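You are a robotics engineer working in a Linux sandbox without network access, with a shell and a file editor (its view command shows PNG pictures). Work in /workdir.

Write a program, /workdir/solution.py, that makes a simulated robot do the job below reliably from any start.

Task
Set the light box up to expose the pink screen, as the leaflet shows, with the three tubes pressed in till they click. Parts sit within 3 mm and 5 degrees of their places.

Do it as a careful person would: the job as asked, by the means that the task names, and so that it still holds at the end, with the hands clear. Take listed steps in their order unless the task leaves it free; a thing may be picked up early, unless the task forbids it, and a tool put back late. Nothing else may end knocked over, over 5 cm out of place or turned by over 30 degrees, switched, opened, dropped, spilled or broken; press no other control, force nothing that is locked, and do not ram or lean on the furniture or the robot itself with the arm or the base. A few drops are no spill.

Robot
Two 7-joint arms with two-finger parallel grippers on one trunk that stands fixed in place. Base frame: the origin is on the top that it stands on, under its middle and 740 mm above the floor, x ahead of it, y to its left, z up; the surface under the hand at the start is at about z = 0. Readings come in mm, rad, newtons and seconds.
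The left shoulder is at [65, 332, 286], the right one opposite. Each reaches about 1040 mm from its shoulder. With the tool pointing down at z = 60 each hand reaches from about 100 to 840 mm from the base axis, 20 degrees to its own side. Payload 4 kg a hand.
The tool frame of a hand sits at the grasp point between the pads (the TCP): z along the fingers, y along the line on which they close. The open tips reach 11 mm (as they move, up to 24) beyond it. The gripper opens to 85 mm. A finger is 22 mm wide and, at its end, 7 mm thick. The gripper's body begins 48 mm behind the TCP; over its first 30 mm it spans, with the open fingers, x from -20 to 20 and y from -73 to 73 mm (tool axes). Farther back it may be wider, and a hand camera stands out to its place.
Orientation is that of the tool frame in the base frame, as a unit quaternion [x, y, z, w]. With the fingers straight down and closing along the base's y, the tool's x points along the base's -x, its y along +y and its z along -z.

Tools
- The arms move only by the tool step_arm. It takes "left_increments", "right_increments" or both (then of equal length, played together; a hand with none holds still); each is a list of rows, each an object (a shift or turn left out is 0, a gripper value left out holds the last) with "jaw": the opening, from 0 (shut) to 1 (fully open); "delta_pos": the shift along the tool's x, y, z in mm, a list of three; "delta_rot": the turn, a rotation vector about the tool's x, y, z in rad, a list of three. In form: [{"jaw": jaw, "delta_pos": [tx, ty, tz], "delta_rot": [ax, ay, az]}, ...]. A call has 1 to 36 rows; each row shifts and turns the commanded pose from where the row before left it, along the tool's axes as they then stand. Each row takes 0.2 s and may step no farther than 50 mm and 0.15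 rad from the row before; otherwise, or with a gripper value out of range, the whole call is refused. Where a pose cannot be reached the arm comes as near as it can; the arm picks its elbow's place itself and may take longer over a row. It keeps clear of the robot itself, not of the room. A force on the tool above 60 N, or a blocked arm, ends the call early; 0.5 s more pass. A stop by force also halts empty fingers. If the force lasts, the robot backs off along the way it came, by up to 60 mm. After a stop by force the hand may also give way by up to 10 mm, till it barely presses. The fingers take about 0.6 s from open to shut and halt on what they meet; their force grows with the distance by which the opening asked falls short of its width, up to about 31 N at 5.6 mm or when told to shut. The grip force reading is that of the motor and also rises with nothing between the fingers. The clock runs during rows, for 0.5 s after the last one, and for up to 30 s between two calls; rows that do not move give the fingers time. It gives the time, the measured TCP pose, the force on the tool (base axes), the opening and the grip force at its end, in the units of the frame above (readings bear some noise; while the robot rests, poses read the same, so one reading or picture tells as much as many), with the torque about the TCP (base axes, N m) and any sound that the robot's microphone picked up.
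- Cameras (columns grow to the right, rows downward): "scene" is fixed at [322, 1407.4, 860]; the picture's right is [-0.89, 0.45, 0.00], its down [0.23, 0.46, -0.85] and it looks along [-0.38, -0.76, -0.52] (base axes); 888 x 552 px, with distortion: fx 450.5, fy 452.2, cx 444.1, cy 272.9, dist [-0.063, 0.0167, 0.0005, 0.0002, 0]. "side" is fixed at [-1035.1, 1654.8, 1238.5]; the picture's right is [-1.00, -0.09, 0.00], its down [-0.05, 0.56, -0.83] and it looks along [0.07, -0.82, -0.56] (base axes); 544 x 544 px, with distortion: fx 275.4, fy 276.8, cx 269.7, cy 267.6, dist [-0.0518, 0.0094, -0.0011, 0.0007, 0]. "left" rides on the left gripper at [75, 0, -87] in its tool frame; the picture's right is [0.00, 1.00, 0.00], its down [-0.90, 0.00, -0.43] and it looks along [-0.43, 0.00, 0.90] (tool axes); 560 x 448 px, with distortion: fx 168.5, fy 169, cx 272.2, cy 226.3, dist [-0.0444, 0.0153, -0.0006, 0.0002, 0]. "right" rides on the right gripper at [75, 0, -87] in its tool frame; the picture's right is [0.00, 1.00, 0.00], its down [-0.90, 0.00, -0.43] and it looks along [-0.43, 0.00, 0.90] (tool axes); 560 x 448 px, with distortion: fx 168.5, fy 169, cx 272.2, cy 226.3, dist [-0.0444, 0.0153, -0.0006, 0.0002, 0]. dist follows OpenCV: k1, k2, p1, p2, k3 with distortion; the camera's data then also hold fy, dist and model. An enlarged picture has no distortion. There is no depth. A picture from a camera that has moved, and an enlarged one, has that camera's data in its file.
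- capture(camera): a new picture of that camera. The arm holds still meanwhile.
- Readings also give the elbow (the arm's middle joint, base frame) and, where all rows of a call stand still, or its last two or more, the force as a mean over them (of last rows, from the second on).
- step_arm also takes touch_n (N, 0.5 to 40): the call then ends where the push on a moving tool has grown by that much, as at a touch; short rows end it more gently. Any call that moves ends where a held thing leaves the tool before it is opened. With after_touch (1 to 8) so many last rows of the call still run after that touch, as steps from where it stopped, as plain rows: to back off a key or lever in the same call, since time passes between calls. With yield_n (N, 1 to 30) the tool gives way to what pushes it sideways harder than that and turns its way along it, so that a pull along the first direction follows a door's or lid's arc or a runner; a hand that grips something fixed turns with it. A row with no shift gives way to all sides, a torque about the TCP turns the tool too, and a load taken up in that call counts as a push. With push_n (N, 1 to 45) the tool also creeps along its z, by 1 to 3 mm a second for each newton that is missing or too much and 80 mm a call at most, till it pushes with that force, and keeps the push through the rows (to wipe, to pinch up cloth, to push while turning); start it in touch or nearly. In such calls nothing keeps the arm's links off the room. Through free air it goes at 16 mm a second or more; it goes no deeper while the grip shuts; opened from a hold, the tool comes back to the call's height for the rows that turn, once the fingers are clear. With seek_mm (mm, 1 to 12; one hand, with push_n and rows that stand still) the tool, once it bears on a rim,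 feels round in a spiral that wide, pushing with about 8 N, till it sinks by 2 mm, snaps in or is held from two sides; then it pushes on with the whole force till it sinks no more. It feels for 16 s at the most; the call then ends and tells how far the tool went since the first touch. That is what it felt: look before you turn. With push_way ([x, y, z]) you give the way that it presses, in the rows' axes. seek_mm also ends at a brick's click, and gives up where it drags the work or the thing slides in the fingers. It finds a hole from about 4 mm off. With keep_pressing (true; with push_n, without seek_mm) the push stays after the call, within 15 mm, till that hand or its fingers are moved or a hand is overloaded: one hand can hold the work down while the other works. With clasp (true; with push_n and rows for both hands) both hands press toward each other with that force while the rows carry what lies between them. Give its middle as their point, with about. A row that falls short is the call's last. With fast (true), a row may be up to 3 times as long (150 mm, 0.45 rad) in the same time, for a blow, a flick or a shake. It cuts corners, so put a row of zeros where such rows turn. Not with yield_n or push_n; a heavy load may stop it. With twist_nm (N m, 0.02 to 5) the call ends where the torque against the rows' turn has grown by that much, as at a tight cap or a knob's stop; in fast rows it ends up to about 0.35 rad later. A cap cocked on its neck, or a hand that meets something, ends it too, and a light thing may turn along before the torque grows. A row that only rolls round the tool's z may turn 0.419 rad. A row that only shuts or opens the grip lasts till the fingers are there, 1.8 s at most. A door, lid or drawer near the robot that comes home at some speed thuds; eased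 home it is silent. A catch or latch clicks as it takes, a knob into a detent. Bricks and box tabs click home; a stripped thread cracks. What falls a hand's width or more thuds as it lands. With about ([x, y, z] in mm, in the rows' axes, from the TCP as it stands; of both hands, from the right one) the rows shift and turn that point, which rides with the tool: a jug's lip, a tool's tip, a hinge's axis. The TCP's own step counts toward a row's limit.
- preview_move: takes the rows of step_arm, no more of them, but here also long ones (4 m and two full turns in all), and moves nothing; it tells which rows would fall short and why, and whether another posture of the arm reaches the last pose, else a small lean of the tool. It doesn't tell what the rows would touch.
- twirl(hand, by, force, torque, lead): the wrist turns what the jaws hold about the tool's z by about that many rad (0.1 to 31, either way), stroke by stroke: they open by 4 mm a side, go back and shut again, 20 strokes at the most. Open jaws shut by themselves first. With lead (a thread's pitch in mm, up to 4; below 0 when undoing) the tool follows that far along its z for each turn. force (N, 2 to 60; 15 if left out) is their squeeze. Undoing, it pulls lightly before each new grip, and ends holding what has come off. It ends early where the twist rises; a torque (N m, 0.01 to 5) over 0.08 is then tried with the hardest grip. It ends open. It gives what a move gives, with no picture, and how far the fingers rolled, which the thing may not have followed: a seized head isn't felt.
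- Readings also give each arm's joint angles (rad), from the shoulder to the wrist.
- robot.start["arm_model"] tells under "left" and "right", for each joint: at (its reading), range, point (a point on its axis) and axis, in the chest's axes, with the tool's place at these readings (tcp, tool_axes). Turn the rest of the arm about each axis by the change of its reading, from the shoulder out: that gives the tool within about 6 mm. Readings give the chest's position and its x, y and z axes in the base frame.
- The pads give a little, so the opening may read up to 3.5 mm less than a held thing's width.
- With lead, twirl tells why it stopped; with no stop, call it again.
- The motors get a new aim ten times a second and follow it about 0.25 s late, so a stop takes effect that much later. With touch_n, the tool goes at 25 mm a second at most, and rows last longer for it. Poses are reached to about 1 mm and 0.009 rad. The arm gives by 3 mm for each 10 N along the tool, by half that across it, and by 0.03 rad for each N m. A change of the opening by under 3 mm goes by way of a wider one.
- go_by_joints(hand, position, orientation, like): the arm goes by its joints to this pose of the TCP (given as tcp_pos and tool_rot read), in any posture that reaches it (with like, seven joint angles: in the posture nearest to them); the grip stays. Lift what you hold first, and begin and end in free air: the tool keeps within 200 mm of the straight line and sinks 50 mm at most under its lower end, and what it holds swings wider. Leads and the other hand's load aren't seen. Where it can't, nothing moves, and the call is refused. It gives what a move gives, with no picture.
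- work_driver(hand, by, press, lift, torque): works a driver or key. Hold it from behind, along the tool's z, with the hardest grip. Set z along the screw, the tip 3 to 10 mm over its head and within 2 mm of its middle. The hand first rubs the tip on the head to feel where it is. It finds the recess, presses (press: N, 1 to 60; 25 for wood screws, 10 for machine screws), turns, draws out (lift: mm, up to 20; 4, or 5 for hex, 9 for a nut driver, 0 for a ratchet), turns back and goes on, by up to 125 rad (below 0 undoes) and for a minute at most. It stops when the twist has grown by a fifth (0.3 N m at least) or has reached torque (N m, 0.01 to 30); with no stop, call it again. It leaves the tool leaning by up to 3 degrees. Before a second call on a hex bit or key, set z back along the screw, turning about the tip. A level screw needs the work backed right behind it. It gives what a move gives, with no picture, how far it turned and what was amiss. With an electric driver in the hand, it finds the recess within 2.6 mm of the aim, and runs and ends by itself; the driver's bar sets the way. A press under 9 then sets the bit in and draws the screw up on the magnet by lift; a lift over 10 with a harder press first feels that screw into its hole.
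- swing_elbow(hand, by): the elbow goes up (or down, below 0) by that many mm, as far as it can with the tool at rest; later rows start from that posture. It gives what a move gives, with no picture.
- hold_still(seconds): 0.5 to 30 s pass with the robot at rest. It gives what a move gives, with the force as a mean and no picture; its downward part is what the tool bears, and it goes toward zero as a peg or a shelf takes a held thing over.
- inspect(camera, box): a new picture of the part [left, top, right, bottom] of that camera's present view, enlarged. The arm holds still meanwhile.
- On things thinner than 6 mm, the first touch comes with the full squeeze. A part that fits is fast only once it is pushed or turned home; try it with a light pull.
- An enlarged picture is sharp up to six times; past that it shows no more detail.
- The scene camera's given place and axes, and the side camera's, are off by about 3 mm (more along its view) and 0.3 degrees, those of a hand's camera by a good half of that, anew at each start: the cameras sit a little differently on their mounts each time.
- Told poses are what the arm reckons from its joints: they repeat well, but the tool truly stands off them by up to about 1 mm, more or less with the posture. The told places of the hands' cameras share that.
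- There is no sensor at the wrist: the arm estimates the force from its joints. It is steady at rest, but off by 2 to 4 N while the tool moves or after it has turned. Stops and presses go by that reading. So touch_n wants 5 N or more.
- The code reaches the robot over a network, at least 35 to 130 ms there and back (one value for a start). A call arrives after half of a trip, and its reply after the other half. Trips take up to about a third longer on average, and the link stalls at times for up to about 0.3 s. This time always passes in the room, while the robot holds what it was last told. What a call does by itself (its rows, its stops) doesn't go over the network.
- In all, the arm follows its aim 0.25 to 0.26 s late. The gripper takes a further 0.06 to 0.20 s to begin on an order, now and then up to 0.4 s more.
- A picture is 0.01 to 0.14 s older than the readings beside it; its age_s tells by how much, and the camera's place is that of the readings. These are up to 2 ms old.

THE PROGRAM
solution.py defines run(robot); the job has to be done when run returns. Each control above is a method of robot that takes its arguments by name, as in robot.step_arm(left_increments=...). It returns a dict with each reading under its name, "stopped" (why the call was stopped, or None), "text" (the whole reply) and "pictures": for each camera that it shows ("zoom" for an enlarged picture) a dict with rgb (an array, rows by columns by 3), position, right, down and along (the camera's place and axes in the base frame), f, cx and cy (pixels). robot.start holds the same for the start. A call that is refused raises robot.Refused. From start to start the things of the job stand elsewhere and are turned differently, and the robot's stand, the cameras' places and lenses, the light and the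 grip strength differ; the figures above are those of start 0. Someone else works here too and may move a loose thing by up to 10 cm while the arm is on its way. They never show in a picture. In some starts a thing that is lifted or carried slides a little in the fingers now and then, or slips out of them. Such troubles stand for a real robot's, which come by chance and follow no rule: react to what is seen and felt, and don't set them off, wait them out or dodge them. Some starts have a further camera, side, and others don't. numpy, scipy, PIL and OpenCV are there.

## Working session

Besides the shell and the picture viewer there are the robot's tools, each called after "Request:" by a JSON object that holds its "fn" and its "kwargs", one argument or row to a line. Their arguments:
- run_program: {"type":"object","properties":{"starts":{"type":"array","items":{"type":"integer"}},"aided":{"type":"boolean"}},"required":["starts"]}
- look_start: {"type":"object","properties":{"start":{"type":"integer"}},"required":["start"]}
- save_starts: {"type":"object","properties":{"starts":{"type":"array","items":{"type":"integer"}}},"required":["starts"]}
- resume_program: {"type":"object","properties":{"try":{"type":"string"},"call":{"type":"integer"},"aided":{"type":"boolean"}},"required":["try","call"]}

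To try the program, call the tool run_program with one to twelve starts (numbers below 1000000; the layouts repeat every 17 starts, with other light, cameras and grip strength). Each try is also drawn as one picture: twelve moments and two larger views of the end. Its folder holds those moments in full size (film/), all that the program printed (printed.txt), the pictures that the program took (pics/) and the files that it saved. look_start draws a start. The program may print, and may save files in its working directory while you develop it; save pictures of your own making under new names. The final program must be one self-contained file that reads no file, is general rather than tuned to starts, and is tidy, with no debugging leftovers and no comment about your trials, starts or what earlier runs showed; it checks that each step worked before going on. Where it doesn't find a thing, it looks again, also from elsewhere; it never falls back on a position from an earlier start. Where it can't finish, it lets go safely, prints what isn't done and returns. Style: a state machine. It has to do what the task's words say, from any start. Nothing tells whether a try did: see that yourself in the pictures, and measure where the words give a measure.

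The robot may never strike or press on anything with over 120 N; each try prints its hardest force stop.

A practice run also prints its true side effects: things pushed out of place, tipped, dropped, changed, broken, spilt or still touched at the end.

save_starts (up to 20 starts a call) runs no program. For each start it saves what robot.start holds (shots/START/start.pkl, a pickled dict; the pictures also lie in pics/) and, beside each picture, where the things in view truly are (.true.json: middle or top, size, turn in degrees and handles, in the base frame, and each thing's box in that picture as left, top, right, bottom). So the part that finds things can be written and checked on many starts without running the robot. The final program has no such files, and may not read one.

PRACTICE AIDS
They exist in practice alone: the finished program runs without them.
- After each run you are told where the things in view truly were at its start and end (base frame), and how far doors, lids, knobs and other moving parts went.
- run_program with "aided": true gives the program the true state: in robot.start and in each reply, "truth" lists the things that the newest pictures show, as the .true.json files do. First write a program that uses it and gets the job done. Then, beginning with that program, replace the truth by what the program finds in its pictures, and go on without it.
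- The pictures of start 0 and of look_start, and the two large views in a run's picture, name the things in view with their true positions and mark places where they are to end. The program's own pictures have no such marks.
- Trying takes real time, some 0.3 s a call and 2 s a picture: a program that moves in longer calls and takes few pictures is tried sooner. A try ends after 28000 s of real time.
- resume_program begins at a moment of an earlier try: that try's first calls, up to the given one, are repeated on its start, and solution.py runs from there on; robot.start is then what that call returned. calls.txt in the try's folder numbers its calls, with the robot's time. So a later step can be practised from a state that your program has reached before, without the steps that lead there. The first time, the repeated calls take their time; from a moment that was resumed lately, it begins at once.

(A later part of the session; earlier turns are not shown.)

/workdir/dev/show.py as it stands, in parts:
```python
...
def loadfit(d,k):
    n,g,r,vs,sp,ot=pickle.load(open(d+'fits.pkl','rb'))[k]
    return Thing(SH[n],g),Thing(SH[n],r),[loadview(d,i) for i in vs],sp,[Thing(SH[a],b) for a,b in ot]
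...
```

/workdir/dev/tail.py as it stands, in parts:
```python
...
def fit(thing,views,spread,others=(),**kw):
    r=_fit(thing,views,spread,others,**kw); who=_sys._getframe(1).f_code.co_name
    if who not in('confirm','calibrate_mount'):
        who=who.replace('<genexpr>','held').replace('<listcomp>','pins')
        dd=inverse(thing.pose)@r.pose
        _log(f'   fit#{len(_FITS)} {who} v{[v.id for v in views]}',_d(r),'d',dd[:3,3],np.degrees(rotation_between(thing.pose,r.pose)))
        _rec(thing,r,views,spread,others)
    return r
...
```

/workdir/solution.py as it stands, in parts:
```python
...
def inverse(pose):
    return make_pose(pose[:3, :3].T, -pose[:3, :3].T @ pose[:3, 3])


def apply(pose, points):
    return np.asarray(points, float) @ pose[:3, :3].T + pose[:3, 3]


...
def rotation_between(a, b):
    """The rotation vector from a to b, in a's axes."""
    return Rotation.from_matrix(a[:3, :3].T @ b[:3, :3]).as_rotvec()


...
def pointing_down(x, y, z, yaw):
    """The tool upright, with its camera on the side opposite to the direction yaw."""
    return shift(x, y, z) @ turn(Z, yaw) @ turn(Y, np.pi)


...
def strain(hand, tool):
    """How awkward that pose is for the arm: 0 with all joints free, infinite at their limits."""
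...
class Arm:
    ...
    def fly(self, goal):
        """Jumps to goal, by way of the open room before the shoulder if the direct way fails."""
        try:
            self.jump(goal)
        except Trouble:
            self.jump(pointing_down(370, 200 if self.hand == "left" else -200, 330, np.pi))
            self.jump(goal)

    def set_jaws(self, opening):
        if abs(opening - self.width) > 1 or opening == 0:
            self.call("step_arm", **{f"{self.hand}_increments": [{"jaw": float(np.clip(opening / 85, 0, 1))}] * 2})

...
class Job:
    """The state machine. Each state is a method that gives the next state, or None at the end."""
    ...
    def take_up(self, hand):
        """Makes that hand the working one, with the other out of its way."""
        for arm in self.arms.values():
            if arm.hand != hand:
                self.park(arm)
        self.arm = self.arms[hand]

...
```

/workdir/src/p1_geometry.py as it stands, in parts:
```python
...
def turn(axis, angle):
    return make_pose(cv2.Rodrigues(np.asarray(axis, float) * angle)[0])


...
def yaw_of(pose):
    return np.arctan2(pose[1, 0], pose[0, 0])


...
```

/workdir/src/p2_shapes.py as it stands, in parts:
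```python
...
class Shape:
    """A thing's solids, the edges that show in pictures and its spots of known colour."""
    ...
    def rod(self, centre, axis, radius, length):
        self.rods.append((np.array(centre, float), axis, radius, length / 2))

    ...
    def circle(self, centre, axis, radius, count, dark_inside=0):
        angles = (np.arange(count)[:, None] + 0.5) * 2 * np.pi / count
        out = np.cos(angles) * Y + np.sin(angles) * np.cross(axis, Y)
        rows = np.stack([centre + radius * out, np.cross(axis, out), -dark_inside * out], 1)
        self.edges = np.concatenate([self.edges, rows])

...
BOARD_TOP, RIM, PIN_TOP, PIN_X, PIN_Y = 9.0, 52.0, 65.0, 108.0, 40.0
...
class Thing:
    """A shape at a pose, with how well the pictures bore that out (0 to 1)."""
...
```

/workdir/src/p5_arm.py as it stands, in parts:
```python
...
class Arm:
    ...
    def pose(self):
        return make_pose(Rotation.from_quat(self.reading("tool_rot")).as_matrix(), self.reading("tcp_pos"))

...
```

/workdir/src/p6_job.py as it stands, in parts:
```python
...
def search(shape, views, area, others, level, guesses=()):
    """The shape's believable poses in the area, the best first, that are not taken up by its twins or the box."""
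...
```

```bash
cd /workdir && grep -h "cannot\|fell\|refused\|fall short" runs/0*/log.txt | sort | uniq -c | sort -rn | head -30; grep -rhi "robot itself\|other arm\|too near\|collid" runs/*/printed.txt runs/*/calls.txt | cut -c1-300 | sort | uniq -c | sort -rn | head; head -5 runs/022_start9/calls.txt | cut -c1-400
```

```text
      5 !! TROUBLE go_by_joints was refused: it found no way there; nothing moved
      2 !! TROUBLE the right hand fell 166 mm and 12 degrees short
      2 !! TROUBLE the right hand fell 165 mm and 12 degrees short
      2 !! TROUBLE the light box cannot be made out
      1 !! TROUBLE the tube cannot be made out in the fingers
      1 !! TROUBLE the right hand fell 90 mm and 0 degrees short
      1 !! TROUBLE the right hand fell 167 mm and 12 degrees short
      1 !! TROUBLE the right hand fell 164 mm and 12 degrees short
      1 !! TROUBLE the right hand fell 163 mm and 12 degrees short
      1 !! TROUBLE the right hand fell 162 mm and 12 degrees short
      1 !! TROUBLE the right hand fell 160 mm and 11 degrees short
      1 !! TROUBLE the right hand fell 159 mm and 11 degrees short
      1 !! TROUBLE the right hand fell 125 mm and 0 degrees short
      1 !! TROUBLE the right hand fell 123 mm and 0 degrees short
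      1 !! TROUBLE the right hand fell 121 mm and 0 degrees short
      1 !! TROUBLE the right hand fell 120 mm and 0 degrees short
      1 !! TROUBLE the right hand fell 102 mm and 0 degrees short
1 12.1 s go_by_joints
2 26.4 s go_by_joints
3 27.5 s hold_still
4 27.6 s capture
5 29.7 s go_by_joints
```

```bash
cd /workdir && cat > dev/exp_reach.py <<'EOF'

import pickle
def run(robot):
    job=Job(robot); out=[]
    job.take_up('right'); arm=job.arm
    for yaw in (0,np.pi/2,np.pi,-np.pi/2):
        if strain('right',pointing_down(330,250,250,yaw))==np.inf: print('skip',yaw); continue
        arm.fly(pointing_down(330,250,250,yaw)); arm.set_jaws(31)
        for y in (230,330,430):
            for z in (250,20):
                # walk in toward the column, row by row
                xs=np.arange(330,110,-10)
                aims=[arm.pose,pointing_down(330,y,z,yaw)]+[pointing_down(x,y,z,yaw) for x in xs[1:]]
                rows=[{"delta_pos":apply(inverse(a),b[:3,3]).tolist(),"delta_rot":rotation_between(a,b).tolist()} for a,b in zip(aims,aims[1:])]
                t=robot.preview_move(right_increments=rows)['text']
                print(round(np.degrees(yaw)),y,z,t[:420].replace('\n',' | '))
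EOF
cat src/p*.py dev/exp_reach.py > solution.py
```

```text
(no output)
```

Request:
{"fn": "run_program", "kwargs": {
  "starts": [9]
}}

```text
start 9: the program ran to its end; ended at 44 s after 30 calls; force stops 0; side effects: none; picture: runs/023_start9/film.png
truly, at the start (base frame, mm): framed film glass middle [460.0, 535.0, 17.0], turned -164.0 degrees; coated screen middle [443.0, -100.0, 21.0], turned -89.0 degrees; pressure pad middle [238.0, -67.0, 43.0], turned 11.0 degrees; ring weight middle [89.0, -84.0, 14.0], turned 174.0 degrees; ring weight middle [297.0, -216.0, 23.0], turned 60.0 degrees; lamp tube middle [249.0, 414.0, 17.0], turned -90.0 degrees; lamp tube middle [190.0, 203.0, 8.0], turned 163.0 degrees; lamp tube middle [142.0, 483.0, 8.0], turned 38.0 degrees; light box middle [361.0, 165.0, 33.0], turned -90.0 degrees; pad board middle [368.0, -101.0, 5.0], turned -89.0 degrees; tube board middle [362.0, 455.0, 12.0], turned -90.0 degrees; light box leaflet middle [648.0, 170.0, 133.0], turned -90.0 degrees; yellow towel middle [618.0, -211.0, 26.0], its own corners [[628.0, -223.0, 3.0], [631.0, -322.0, 28.0], [616.0, -295.0, 52.0], [680.0, -98.0, 10.0]], 21% lying open; blue t-shirt middle [380.0, 782.0, 36.0], its own corners (two of the hem, then the upper outer ends) [[301.0, 782.0, 2.0], [373.0, 793.0, 2.0], [428.0, 690.0, 1.0], [326.0, 865.0, 1.0]], the middle of its top edge [463.0, 769.0, 5.0], 19% lying open
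truly, at the end (base frame, mm): framed film glass middle [460.0, 535.0, 17.0], turned -164.0 degrees; coated screen middle [443.0, -100.0, 21.0], turned -89.0 degrees; pressure pad middle [238.0, -67.0, 43.0], turned 11.0 degrees; ring weight middle [89.0, -84.0, 14.0], turned 174.0 degrees; ring weight middle [297.0, -216.0, 23.0], turned 60.0 degrees; lamp tube middle [249.0, 414.0, 17.0], turned -90.0 degrees; lamp tube middle [190.0, 203.0, 8.0], turned 163.0 degrees; lamp tube middle [142.0, 483.0, 8.0], turned 38.0 degrees; light box middle [361.0, 165.0, 33.0], turned -90.0 degrees; tube board middle [362.0, 455.0, 12.0], turned -90.0 degrees; light box leaflet middle [648.0, 170.0, 133.0], turned -90.0 degrees; pad board middle [368.0, -101.0, 5.0], turned -89.0 degrees
330 250 right hand would fall short: row 1, 2, 3, 4, 5, 6, 7, 8, 18, 19, 20, 21, 22 (row 1: joint 4 at its end (1 is at the shoulder); short by 32.0 mm and 0.0 rad; no clear posture reaches the last pose from here)
180 330 20 right hand would fall short: row 17, 18, 19, 20, 21, 22 (row 17: the arm would meet the other arm; short by 6.0 mm and 0.0 rad; no clear posture reaches the last pose from here)
180 430 250 right hand would fall short: row 1, 2, 3, 4, 5, 6, 7, 8, 9, 10, 11, 12, 13, 14, 15, 16, 17, 18, 19, 20, 21, 22 (row 1: joint 4 at its end (1 is at the shoulder); short by 132.0 mm and 0.0 rad; no clear posture reaches the last pose from here)
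180 430 20 right hand would fall short: row 1, 2, 3, 4, 5, 6, 7, 8, 9, 10, 11, 12, 13, 14, 15, 16, 17, 18, 19, 20, 21, 22 (row 1: joint 4 at its end (1 is at the shoulder); short by 147.0 mm and 0.0 rad; no clear posture reaches the last pose from here; it does with the tool turned by [0.367, 0.367, 0.0] rad about the base axes)
-90 230 250 right hand would fall short: row 22 (row 22: the arm would meet the other arm; short by 6.0 mm and 0.0 rad; no clear posture reaches the last pose from here; it does with the tool turned by [0.0, 0.262, 0.0] rad about the base axes)
-90 230 20 right hand would fall short: row 20, 21, 22 (row 20: the arm would meet the robot's body; short by 12.0 mm and 0.0 rad; no clear posture reaches the last pose from here; it does with the tool turned by [0.0, 0.262, 0.0] rad about the base axes)
-90 330 250 right hand would fall short: row 1, 2, 3, 4, 5, 6, 7, 8, 16, 17, 18, 19, 20, 21, 22 (row 1: joint 4 at its end (1 is at the shoulder); short by 32.0 mm and 0.0 rad; no clear posture reaches the last pose from here)
-90 330 20 right hand would fall short: row 16, 17, 18, 19, 20, 21, 22 (row 16: the arm would meet the robot's body; short by 6.0 mm and 0.0 rad; no clear posture reaches the last pose from here)
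-90 430 250 right hand would fall short: row 1, 2, 3, 4, 5, 6, 7, 8, 9, 10, 11, 12, 13, 14, 15, 16, 17, 18, 19, 20, 21, 22 (row 1: joint 4 at its end (1 is at the shoulder); short by 133.0 mm and 0.0 rad; no clear posture reaches the last pose from here)
-90 430 20 right hand would fall short: row 1, 2, 3, 4, 5, 6, 7, 8, 9, 10, 11, 12, 13, 14, 15, 16, 17, 18, 19, 20, 21, 22 (row 1: joint 4 at its end (1 is at the shoulder); short by 147.0 mm and 0.0 rad; no clear posture reaches the last pose from here; it does with the tool turned by [0.367, 0.367, 0.0] rad about the base axes)
```

```bash
cd /workdir && cat runs/023_start9/printed.txt | sed -E 's/row ([0-9]+, )+/row ../' | cut -c1-190
```

```text
0 230 250 right hand would fall short: row 22 (row 22: the arm would meet the other arm; short by 4.0 mm and 0.0 rad; no clear posture reaches the last pose from here; it does with the tool 
0 230 20 every row is in reach
0 330 250 right hand would fall short: row ..22 (row 1: joint 4 at its end (1 is at the shoulder); short by 32.0 mm and 0.0 rad; no clear posture reaches the last pose from here)
0 330 20 right hand would fall short: row ..22 (row 13: the arm would meet the robot's body; short by 6.0 mm and 0.0 rad; no clear posture reaches the last pose from here)
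0 430 250 right hand would fall short: row ..22 (row 1: joint 4 at its end (1 is at the shoulder); short by 132.0 mm and 0.0 rad; no clear posture reaches the last pose from here)
0 430 20 right hand would fall short: row ..22 (row 1: joint 4 at its end (1 is at the shoulder); short by 147.0 mm and 0.0 rad; no clear posture reaches the last pose from here)
90 230 250 every row is in reach
90 230 20 every row is in reach
90 330 250 right hand would fall short: row ..22 (row 1: joint 4 at its end (1 is at the shoulder); short by 33.0 mm and 0.0 rad; no clear posture reaches the last pose from here)
90 330 20 right hand would fall short: row ..22 (row 16: the arm would meet the robot's body; short by 5.0 mm and 0.0 rad; no clear posture reaches the last pose from here)
90 430 250 right hand would fall short: row ..22 (row 1: joint 4 at its end (1 is at the shoulder); short by 133.0 mm and 0.0 rad; no clear posture reaches the last pose from here)
90 430 20 right hand would fall short: row ..22 (row 1: joint 4 at its end (1 is at the shoulder); short by 147.0 mm and 0.0 rad; no clear posture reaches the last pose from here; it does wi
180 230 250 right hand would fall short: row 22 (row 22: the arm would meet the other arm; short by 4.0 mm and 0.0 rad; no clear posture reaches the last pose from here; it does with the too
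180 230 20 every row is in reach
180 330 250 right hand would fall short: row ..22 (row 1: joint 4 at its end (1 is at the shoulder); short by 32.0 mm and 0.0 rad; no clear posture reaches the last pose from here)
180 330 20 right hand would fall short: row ..22 (row 17: the arm would meet the other arm; short by 6.0 mm and 0.0 rad; no clear posture reaches the last pose from here)
180 430 250 right hand would fall short: row ..22 (row 1: joint 4 at its end (1 is at the shoulder); short by 132.0 mm and 0.0 rad; no clear posture reaches the last pose from here)
180 430 20 right hand would fall short: row ..22 (row 1: joint 4 at its end (1 is at the shoulder); short by 147.0 mm and 0.0 rad; no clear posture reaches the last pose from here; it does w
-90 230 250 right hand would fall short: row 22 (row 22: the arm would meet the other arm; short by 6.0 mm and 0.0 rad; no clear posture reaches the last pose from here; it does with the too
-90 230 20 right hand would fall short: row ..22 (row 20: the arm would meet the robot's body; short by 12.0 mm and 0.0 rad; no clear posture reaches the last pose from here; it does with th
-90 330 250 right hand would fall short: row ..22 (row 1: joint 4 at its end (1 is at the shoulder); short by 32.0 mm and 0.0 rad; no clear posture reaches the last pose from here)
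-90 330 20 right hand would fall short: row ..22 (row 16: the arm would meet the robot's body; short by 6.0 mm and 0.0 rad; no clear posture reaches the last pose from here)
-90 430 250 right hand would fall short: row ..22 (row 1: joint 4 at its end (1 is at the shoulder); short by 133.0 mm and 0.0 rad; no clear posture reaches the last pose from here)
-90 430 20 right hand would fall short: row ..22 (row 1: joint 4 at its end (1 is at the shoulder); short by 147.0 mm and 0.0 rad; no clear posture reaches the last pose from here; it does w
```

```bash
cd /workdir && ls runs/022_start10 | grep -v "^v[0-9]" ; grep -n "== align screen" -A 60 runs/022_start10/log.txt | cut -c1-190 | head -110
```

```text
calls.txt
film
film.png
fits.pkl
log.txt
pics
printed.txt
solution.py
world01.pkl
281:== align screen cpu 90
282-   fit#82 held v[62] screen [359.6 166.8  90.6] yaw -89.9 tilt 0.6 sc 0.84 d [-0.1  0.   0.1] [ 0.2 -0.  -0. ]
283-   fit#83 held v[62] screen [359.7 166.8  90.7] yaw -89.9 tilt 0.7 sc 0.84 d [-0.   0.1  0.2] [ 0.3 -0.1 -0. ]
284-   fit#84 align v[62] film glass [359.9 165.9  51.5] yaw -89.9 tilt 0.3 sc 0.82 d [0.7 0.3 0.1] [-0.  -0.1  0.1]
285-  503.0 r step 1 [421.4, 165.5, 110.4] F[0.7, -0.4, -1.6] w20.1 G20 q3=-0.8 q7=0.3 e513 
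286-  503.8 r step 1 [421.7, 165.2, 110.4] F[0.7, 0.2, -2.5] w20.1 G20 q3=-0.8 q7=0.3 e513 
287-   fit#85 held v[63, 64] screen [359.9 166.2  73.4] yaw -90.0 tilt 0.5 sc 0.84 d [0.  0.1 0.1] [ 0.2  0.1 -0. ]
288-   fit#86 held v[63, 64] screen [359.9 166.1  73.5] yaw -90.0 tilt 0.5 sc 0.84 d [0.  0.1 0.2] [ 0.3  0.1 -0. ]
289-   fit#87 align v[63, 64] film glass [359.9 166.1  51.3] yaw -90.0 tilt 0.2 sc 0.82 d [-0.2 -0.  -0.2] [ 0.  -0.  -0.1]
290-  506.1 r step 1 [421.5, 165.3, 109.8] F[1.0, 0.2, -1.6] w20.1 G20 q3=-0.8 q7=0.3 e511 
291-== seat screen cpu 90
292-  508.4 r step 8 T7 [421.6, 166.2, 93.7] F[-0.3, -0.6, 0.4] w20.1 G20 q3=-0.7 q7=0.3 e505 TOUCH
293-   fit#88 held v[65] screen [359.7 166.9  56.7] yaw -89.8 tilt 0.0 sc 0.81 d [ 0.  -0.2 -0.4] [ 0.2 -0.3  0. ]
294-   fit#89 held v[65] screen [359.6 166.9  56.6] yaw -89.8 tilt 0.0 sc 0.81 d [ 0.  -0.2 -0.5] [ 0.1 -0.3  0. ]
295-   misfit [0.9 0.4 0.3]
296-== release screen cpu 90
297-  510.9 r step 2J [420.9, 165.8, 93.4] F[-0.4, -1.6, 0.5] w29.4 G0 q3=-0.7 q7=0.3 e505 
298-== check screen cpu 90
299-  512.3 r step 4 [421.0, 165.5, 117.6] F[-2.2, -1.1, 0.3] w29.4 G0 q3=-0.8 q7=0.3 e515 
300-  513.4 r step 2 [421.3, 164.5, 164.0] F[0.6, -0.6, 0.0] w29.4 G0 q3=-0.8 q7=0.3 e533 
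301-  515.0 r step 2J [422.1, 165.1, 163.6] F[0.0, 0.4, -0.7] w84.9 G0 q3=-0.8 q7=0.3 e532 
302-   fit#90 check v[66, 67] film glass [359.9 166.1  51.8] yaw -89.9 tilt 0.2 sc 0.73 d [0.  0.  0.6] [-0.  -0.3  0.1]
303-   fit#91 check v[66, 67] screen [359.  166.7  56.3] yaw -89.9 tilt 0.1 sc 0.84 d [ 0.2 -0.7 -0.4] [ 0.1  0.1 -0. ]
304-   misfit [1.1 0.1 0.3]
305-== choose screen cpu 90
306-   plan pad [238.2 -86.3   6.1] yaw 19.1 tilt 2.0 sc 0.58 right cost 0.0 at [38.  -0.  36.3] lean 0 open 31.4  [359.  166.7  57.3]
307-== approach pad cpu 91
308-  519.0 r step 2J [421.9, 164.9, 163.8] F[-0.5, -0.1, -0.3] w31.6 G0 q3=-0.8 q7=0.3 e533 
309-  520.4 r step 4 [421.9, 163.5, 250.5] F[-0.8, -0.2, -1.0] w31.6 G0 q3=-0.8 q7=0.4 e555 
310-  525.9 r go_b 0 [283.5, -11.7, 250.1] F[-1.3, 1.6, 1.1] w31.6 G0 q3=-0.0 q7=2.0 e691 
311-  527.1 r step 3 [283.0, -14.3, 184.4] F[-1.0, -0.3, -1.1] w31.6 G0 q3=-0.0 q7=2.0 e682 
312-   search#92 pad v68-68:  [238.3 -86.8   6.1] yaw 19.0 tilt 2.3 sc 0.72
313-  530.6 r step 6 [273.8, -70.3, 110.5] F[0.5, 0.6, 1.7] w31.6 G0 q3=0.0 q7=2.0 e675 
314-   search#93 pad v69-70:  [237.8 -85.4   8.6] yaw 18.8 tilt 0.2 sc 0.77 |  [200.7   4.9   5.3] yaw 19.0 tilt 2.7 sc 0.27
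315-   search#94 pad v68-70:  [237.8 -85.5   8.5] yaw 18.8 tilt 0.4 sc 0.74
316-== grip pad cpu 93
317-  533.9 r step 1 [273.9, -72.5, 100.9] F[-0.5, 0.8, 1.6] w31.6 G0 q3=0.0 q7=2.1 e674 
318-  536.7 r step 11 T6 [273.2, -72.8, 68.9] F[0.2, -1.2, -1.3] w31.6 G0 q3=0.0 q7=2.0 e659 
319-  538.1 r step 2J [273.3, -72.7, 69.0] F[1.4, -0.7, -0.5] w16.1 G20 q3=0.0 q7=2.0 e659 
320-  539.8 r step 5 [273.3, -72.7, 99.4] F[1.9, 0.6, -1.6] w16.1 G19 q3=-0.0 q7=2.0 e673 
321-== carry pad cpu 93
322-   fit#95 held v[71] pad [237.5 -85.3  38.8] yaw 18.8 tilt 0.4 sc 0.66 d [-0.2  0.3  0.2] [ 0.3  0.6 -0. ]
323-   fit#96 held v[71] pad [237.5 -85.3  38.8] yaw 18.8 tilt 0.4 sc 0.66 d [-0.2  0.3  0.2] [ 0.3  0.7 -0. ]
324-  546.6 r step 22 [358.8, 129.1, 162.5] F[-0.9, -3.2, -2.7] w16.1 G20 q3=0.4 q7=0.3 e603 
325-== align pad cpu 93
326-   fit#97 held v[72] pad [358.2 166.  101.9] yaw -89.5 tilt 0.4 sc 0.66 d [ 0.6 -0.2 -0.2] [-0.1 -0.4  0.2]
327-   fit#98 held v[72] pad [358.2 166.  101.9] yaw -89.5 tilt 0.4 sc 0.66 d [ 0.6 -0.2 -0.2] [-0.1 -0.4  0.2]
328-   fit#99 align v[72] screen [359.6 166.6  56.1] yaw -89.8 tilt 0.1 sc 0.85 d [ 0.1  0.7 -0.2] [-0.1  0.   0.1]
329-  548.8 r step 1 [359.6, 128.8, 145.5] F[0.6, -1.8, -1.2] w16.1 G20 q3=0.4 q7=0.3 e598 
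330-   fit#100 held v[73, 74] pad [359.  166.8  86.1] yaw -89.9 tilt 0.7 sc 0.64 d [-0.3 -0.4  1. ] [-0.8  0.2  0.1]
331-   fit#101 held v[73, 74] pad [359.  166.7  86.1] yaw -89.9 tilt 0.7 sc 0.64 d [-0.3 -0.4  1. ] [-0.8  0.2  0.1]
332-   fit#102 align v[73, 74] screen [359.5 166.6  56.4] yaw -89.9 tilt 0.1 sc 0.86 d [-0.  -0.2  0.3] [-0.1 -0.1 -0.1]
333-  551.0 r step 1 [359.4, 130.0, 145.3] F[-1.3, -2.2, -2.4] w16.1 G20 q3=0.4 q7=0.3 e598 
334-== seat pad cpu 93
335-  554.1 r step 12 T7 [360.1, 129.5, 118.0] F[0.9, -0.4, 1.6] w16.1 G20 q3=0.4 q7=0.3 e588 TOUCH
336-   fit#103 held v[75] pad [360.  167.3  57.7] yaw -89.8 tilt 0.1 sc 0.73 d [ 0.  -0.  -0.8] [ 0.  -0.1  0. ]
337-   fit#104 held v[75] pad [360.  167.3  57.6] yaw -89.8 tilt 0.2 sc 0.73 d [ 0.  -0.  -0.8] [ 0. -0.  0.]
338-   misfit [0.8 0.3 0.1]
339-== release pad cpu 93
340-  556.7 r step 2J [359.5, 129.3, 118.0] F[1.3, 0.4, 0.1] w25.1 G0 q3=0.4 q7=0.3 e587 
341-== check pad cpu 93
```

```bash
cd /workdir && cat > /tmp/off.py <<'EOF'
import re,glob,sys,numpy as np
np.set_printoptions(suppress=True,precision=1)
for d in sorted(sum([glob.glob(f'runs/{r}_start*') for r in sys.argv[1:]],[])):
    try: L=open(d+'/log.txt').read().splitlines()
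    except: continue
    out={}; 
    ch=[l for l in L if re.search(r'fit#\d+ check',l)]
    P=lambda l:np.array([float(x) for x in re.search(r'\] ([a-z ]+) \[([^\]]*)\]',l).group(2).split()])
    N=lambda l:re.search(r'\] ([a-z ]+) \[',l).group(1)
    for a,b in zip(ch[::2],ch[1::2]):
        if N(b) in('film glass','screen','pad'): out[N(b)]=(P(b)-P(a))[:2]
    if len(out)==3:
        g,s,p=out['film glass'],out['screen'],out['pad']
        print(d,g,s,p,'pad-glass',s+p,f'{np.linalg.norm(s+p):.1f}','pad-box',f'{np.linalg.norm(s+p+g):.1f}')
EOF
python /tmp/off.py 016 017 018 019 020 021 022
```

```text
runs/016_start0 [-0.1 -0.3] [0.4 0. ] [-0.2  0.1] pad-glass [0.2 0.1] 0.2 pad-box 0.2
runs/017_start3 [ 0.2 -0.4] [0.5 0.3] [0.6 0.2] pad-glass [1.1 0.5] 1.2 pad-box 1.3
runs/017_start4 [0.2 0.3] [ 0.1 -0.6] [ 0.6 -0.1] pad-glass [ 0.7 -0.7] 1.0 pad-box 1.0
runs/017_start5 [ 0.2 -0.8] [0.5 0.5] [-0.1  0.1] pad-glass [0.4 0.6] 0.7 pad-box 0.6
runs/019_start1 [0.2 0.3] [0.1 0.2] [0.  0.2] pad-glass [0.1 0.4] 0.4 pad-box 0.8
runs/019_start13 [0.2 0.2] [ 0.2 -0.2] [-1.  -0.2] pad-glass [-0.8 -0.4] 0.9 pad-box 0.6
runs/019_start6 [-0.5  0.8] [0.9 0.5] [-0.1  0.6] pad-glass [0.8 1.1] 1.4 pad-box 1.9
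runs/019_start7 [ 0.3 -0.1] [0.2 0.4] [0.2 0.4] pad-glass [0.4 0.8] 0.9 pad-box 1.0
runs/020_start11 [-0.8 -0.4] [ 0.4 -0.1] [-0.2  0. ] pad-glass [ 0.2 -0.1] 0.2 pad-box 0.8
runs/020_start12 [ 0.1 -0.1] [1.  0.2] [-0.2 -0.6] pad-glass [ 0.8 -0.4] 0.9 pad-box 1.0
runs/020_start2 [ 0.2 -0.1] [ 1.2 -0.3] [-0.1 -0.3] pad-glass [ 1.1 -0.6] 1.3 pad-box 1.5
runs/020_start8 [ 0.3 -0.2] [0.1 0.1] [ 0.1 -0.5] pad-glass [ 0.2 -0.4] 0.4 pad-box 0.8
runs/022_start10 [0.2 0.2] [-0.9  0.6] [0.4 0.1] pad-glass [-0.5  0.7] 0.9 pad-box 0.9
runs/022_start12 [ 0.3 -0.8] [0.4 0.8] [-0.5 -0.2] pad-glass [-0.1  0.6] 0.6 pad-box 0.3
runs/022_start14 [ 1.5 -1.3] [0.6 0.9] [ 0.  -0.5] pad-glass [0.6 0.4] 0.7 pad-box 2.3
runs/022_start15 [ 0.9 -1.2] [-0.1 -0.3] [-0.5  0. ] pad-glass [-0.6 -0.3] 0.7 pad-box 1.5
runs/022_start16 [ 0.8 -1.2] [ 0.  -0.1] [ 0.2 -0.7] pad-glass [ 0.2 -0.8] 0.8 pad-box 2.2
runs/022_start9 [ 0.6 -1.1] [-0.8 -0.3] [-0.3  0.1] pad-glass [-1.1 -0.2] 1.1 pad-box 1.4
```

```bash
cd /workdir && cp -r src /tmp/src_022 && cat dev/ed.py dev/show.py | head -60; grep -h " pins v" runs/0*/log.txt | awk '{print $(NF-9),$(NF-8),$(NF-7)}' | head -0; for d in runs/019* runs/02[0-2]*; do echo $d $(grep " pins v" $d/log.txt | sed -E 's/.*(fit#[0-9]+).* yaw (-?[0-9.]+).* sc ([0-9.]+).*/\1:\2:\3/'); done
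```

```text
def edit(p,*pairs):
    s=open(p).read()
    for a,b in pairs:
        assert s.count(a)==1,(p,s.count(a),a[:70])
        s=s.replace(a,b)
    open(p,'w').write(s)
def between(p,a,b,new):
    s=open(p).read(); i=s.index(a); j=s.index(b,i) if b else len(s); open(p,'w').write(s[:i]+new+s[j:])
"""show.py RUNDIR fitidx... -> /tmp/show.png  (guess red, result green)"""
import sys; sys.path.insert(0,'/workdir/dev')
from lib import *
SH={s.name:s for s in (BOX,TUBE,GLASS,SCREEN,PAD,RING,TUBE_BOARD,PAD_BOARD,LEAFLET,STAND)}; SH['tube board']=TUBE_BOARD; SH['pad board']=PAD_BOARD
def rundir(a): return sorted(glob.glob(f'/workdir/runs/{a}*'))[0]+'/' if '_' not in a else f'/workdir/runs/{a.replace("_","_start")}/'
def loadview(d,i):
    p,tool,mount,op=pickle.load(open(d+f'v{i:03d}.pkl','rb')); p['rgb']=cv2.imdecode(p['rgb'],1); return View(p,tool,mount,op)
def loadfit(d,k):
    n,g,r,vs,sp,ot=pickle.load(open(d+'fits.pkl','rb'))[k]
    return Thing(SH[n],g),Thing(SH[n],r),[loadview(d,i) for i in vs],sp,[Thing(SH[a],b) for a,b in ot]
if __name__=='__main__':
    d=rundir(sys.argv[1]); ims=[]
    for k in sys.argv[2:]:
        if k[0]=='v':
            v=loadview(d,int(k[1:])); im=v.rgb[:,:,::-1]; s=700/im.shape[1]; im=cv2.resize(im,None,fx=s,fy=s); cv2.putText(im,k,(5,20),0,0.7,(0,255,255),2); ims.append(im); continue
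        only=None
        if ':' in k: k,only=k.split(':'); only=[int(x) for x in only.split(',')]
        g,r,vs,sp,ot=loadfit(d,int(k))
        for j,v in enumerate(vs):
            if only is not None and j not in only and j-len(vs) not in only: continue
            px=v.pixels(apply(r.pose,r.shape.skin)); H,W=v.rgb.shape[:2]
            lo=(px.min(0)-25).clip(0,(W-40,H-40)); hi=np.minimum(np.maximum(px.max(0)+25,lo+40),(W,H))
            s=min(700/(hi[0]-lo[0]),560/(hi[1]-lo[1]),5)
            im=draw(v,[r],ot,scale=s)[int(lo[1]*s):int(hi[1]*s),int(lo[0]*s):int(hi[0]*s)].copy()
            cv2.putText(im,f'{k}:{j}',(5,20),0,0.7,(0,255,255),2); ims.append(im)
    cols=2 if len(ims)>1 else 1
    h=max(i.shape[0] for i in ims); w=max(i.shape[1] for i in ims)
    out=np.zeros((h*((len(ims)+cols-1)//cols),w*cols,3),np.uint8)
    for n,i in enumerate(ims): out[n//cols*h:n//cols*h+i.shape[0],n%cols*w:n%cols*w+i.shape[1]]=i
    cv2.imwrite('/tmp/show.png',out); print(out.shape)
runs/019_start1
runs/019_start10
runs/019_start13
runs/019_start2
runs/019_start6
runs/019_start7
runs/020_start10
runs/020_start11
runs/020_start12
runs/020_start2
runs/020_start8
runs/020_start9
runs/021_start2
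runs/021_start9
runs/022_start10
runs/022_start12
runs/022_start14
runs/022_start15
runs/022_start16
runs/022_start9grep: runs/021_start2/log.txt: No such file or directory
grep: runs/021_start9/log.txt: No such file or directory
```

```bash
cd /workdir && grep -h "fit#.* light box" runs/022_start10/log.txt | cut -c1-120; cat > /tmp/pins.py <<'EOF'
import sys; sys.path.insert(0,'/workdir/dev')
from show import *
import re
def pins():
    shape=Shape('pins')
    for side in (1,-1):
        shape.rod((side * PIN_X, PIN_Y, (RIM + PIN_TOP - 1) / 2), Z, 3.9, PIN_TOP - 1 - RIM)
        shape.circle((side * PIN_X, PIN_Y, PIN_TOP - 1), Z, 3.7, 16)
    return shape
P=pins()
for d in sorted(glob.glob('runs/019*')+glob.glob('runs/020*')+glob.glob('runs/022*')):
    d+='/'; L=open(d+'log.txt').read().splitlines()
    for i,l in enumerate(L):
        m=re.search(r'fit#(\d+) (pins|sight_pins|held) v.*light box',l)
        if m and 'light box' in L[i+1] and 'fit#' in L[i+1]:
            k=int(m.group(1)); g,r,vs,sp,ot=loadfit(d,k)
            s=[float(re.search(r'sc ([\d.]+)',x).group(1)) for x in L[i:i+2]]
            q=[fit(Thing(P,r.pose@turn(Z,a)),vs,(0.3,0.3,0.3,0,0,0.1),ot).score for a in (0,np.pi)]
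            print(d,k,round(np.degrees(yaw_of(r.pose))),s,np.round(q,2))
EOF
python /tmp/pins.py
```

```text
   fit#16 align v[12] light box [360.5 165.9  -0.6] yaw -90.0 tilt 0.3 sc 0.80 d [ 0.   0.2 -0.5] [ 0.1  0.  -0.1]
   fit#19 align v[13, 14] light box [360.5 165.8  -0.7] yaw -89.9 tilt 0.2 sc 0.80 d [ 0.   0.  -0.1] [ 0.  -0.1  0.1]
   fit#22 check v[16, 17] light box [360.9 165.7  -1.1] yaw -90.0 tilt 0.0 sc 0.75 d [ 0.1  0.4 -0.4] [-0.1 -0.2 -0.1]
   fit#31 align v[22] light box [360.7 165.4  -0.8] yaw -90.0 tilt 0.2 sc 0.72 d [ 0.3 -0.2  0.4] [-0.2  0.1  0.1]
   fit#34 align v[23, 24] light box [360.9 165.5  -1. ] yaw -90.0 tilt 0.5 sc 0.78 d [-0.1  0.2 -0.2] [-0.3  0.1 -0. ]
   fit#37 check v[26, 27] light box [360.6 166.5  -1. ] yaw -90.0 tilt 0.5 sc 0.72 d [-1.  -0.3 -0.1] [ 0.  -0.1  0. ]
   fit#52 align v[38] light box [360.7 164.9  -0.5] yaw -89.9 tilt 0.2 sc 0.84 d [1.7 0.1 0.6] [ 0.3 -0.1  0.1]
   fit#55 align v[39, 40] light box [360.9 165.2  -0.3] yaw -90.1 tilt 0.1 sc 0.81 d [-0.3  0.2  0.2] [ 0.3 -0.  -0.1]
   fit#58 check v[42, 43] light box [360.9 165.5  -0.6] yaw -90.1 tilt 0.2 sc 0.85 d [-0.3 -0.  -0.3] [ 0.1  0.  -0. ]
   fit#60 sight_pins v[44, 45, 46, 47] light box [359.4 166.1  -1.8] yaw -90.0 tilt 0.4 sc 0.67 d [-0.6 -1.5 -1.2] [0.  
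   fit#61 sight_pins v[44, 45, 46, 47] light box [359.4 166.1  -1.8] yaw 90.0 tilt 0.4 sc 0.65 d [ 0.6  1.5 -1.2] [-0.  
   fit#69 align v[52] light box [359.2 166.7  -1.9] yaw -90.2 tilt 0.4 sc 0.54 d [-0.7 -0.2 -0.1] [-0.3  0.  -0.2]
   fit#72 align v[53, 54] light box [359.1 166.5  -1.4] yaw -90.1 tilt 0.3 sc 0.50 d [-0.5 -0.3  0.4] [-0.1 -0.  -0.1]
   fit#75 check v[56, 57] light box [359.4 166.3  -1. ] yaw -90.1 tilt 0.5 sc 0.78 d [-0.2 -0.   0.8] [-0.   0.1 -0.1]
runs/019_start1/ 54 -90 [0.66, 0.62] [0.59 0.07]
runs/019_start13/ 61 -90 [0.69, 0.67] [0.55 0.08]
runs/019_start2/ 106 -90 [0.69, 0.65] [0.59 0.04]
runs/019_start6/ 63 -90 [0.69, 0.66] [0.47 0.1 ]
runs/019_start7/ 64 -90 [0.77, 0.72] [0.61 0.04]
runs/020_start10/ 95 -90 [0.68, 0.65] [0.55 0.09]
runs/020_start10/ 111 -90 [0.68, 0.65] [0.53 0.1 ]
runs/020_start10/ 127 -90 [0.66, 0.63] [0.54 0.1 ]
runs/020_start10/ 149 -90 [0.52, 0.51] [0. 0.]
runs/020_start10/ 180 -90 [0.55, 0.56] [0.25 0.02]
runs/020_start10/ 182 90 [0.68, 0.7] [0.01 0.3 ]
runs/020_start10/ 184 -90 [0.56, 0.56] [0. 0.]
runs/020_start10/ 203 -90 [0.66, 0.64] [0.54 0.08]
runs/020_start10/ 217 -90 [0.7, 0.67] [0.5  0.09]
runs/020_start10/ 233 -90 [0.63, 0.6] [0.54 0.06]
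runs/020_start10/ 247 -90 [0.7, 0.66] [0.48 0.03]
runs/020_start10/ 263 -90 [0.67, 0.63] [0.47 0.08]
runs/020_start11/ 54 -90 [0.69, 0.66] [0.61 0.09]
runs/020_start12/ 60 -90 [0.68, 0.66] [0.6 0.1]
runs/020_start2/ 54 -90 [0.67, 0.63] [0.6  0.04]
runs/020_start8/ 57 -90 [0.71, 0.69] [0.58 0.08]
runs/020_start9/ 54 -90 [0.72, 0.7] [0.57 0.06]
runs/020_start9/ 70 -90 [0.45, 0.42] [0.43 0.09]
runs/020_start9/ 89 -90 [0.68, 0.65] [0.57 0.06]
runs/020_start9/ 105 -90 [0.7, 0.68] [0.58 0.06]
runs/020_start9/ 121 -90 [0.76, 0.71] [0.54 0.01]
runs/020_start9/ 137 -90 [0.65, 0.6] [0.53 0.04]
runs/020_start9/ 153 -90 [0.74, 0.69] [0.59 0.07]
runs/020_start9/ 169 -90 [0.76, 0.73] [0.53 0.07]
runs/020_start9/ 185 -90 [0.71, 0.66] [0.56 0.05]
runs/020_start9/ 201 -90 [0.71, 0.68] [0.62 0.01]
runs/020_start9/ 217 -90 [0.65, 0.62] [0.55 0.06]
runs/020_start9/ 242 -90 [0.68, 0.68] [0. 0.]
runs/020_start9/ 244 90 [0.55, 0.55] [0. 0.]
runs/020_start9/ 246 -90 [0.71, 0.72] [0. 0.]
runs/020_start9/ 248 90 [0.51, 0.51] [0. 0.]
runs/022_start10/ 60 -90 [0.67, 0.65] [0.52 0.06]
runs/022_start12/ 78 -90 [0.72, 0.69] [0.57 0.08]
runs/022_start14/ 60 -90 [0.65, 0.63] [0.54 0.05]
runs/022_start15/ 77 -90 [0.63, 0.61] [0.51 0.04]
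runs/022_start16/ 75 -90 [0.68, 0.65] [0.53 0.08]
runs/022_start9/ 63 -90 [0.7, 0.68] [0.55 0.03]
```

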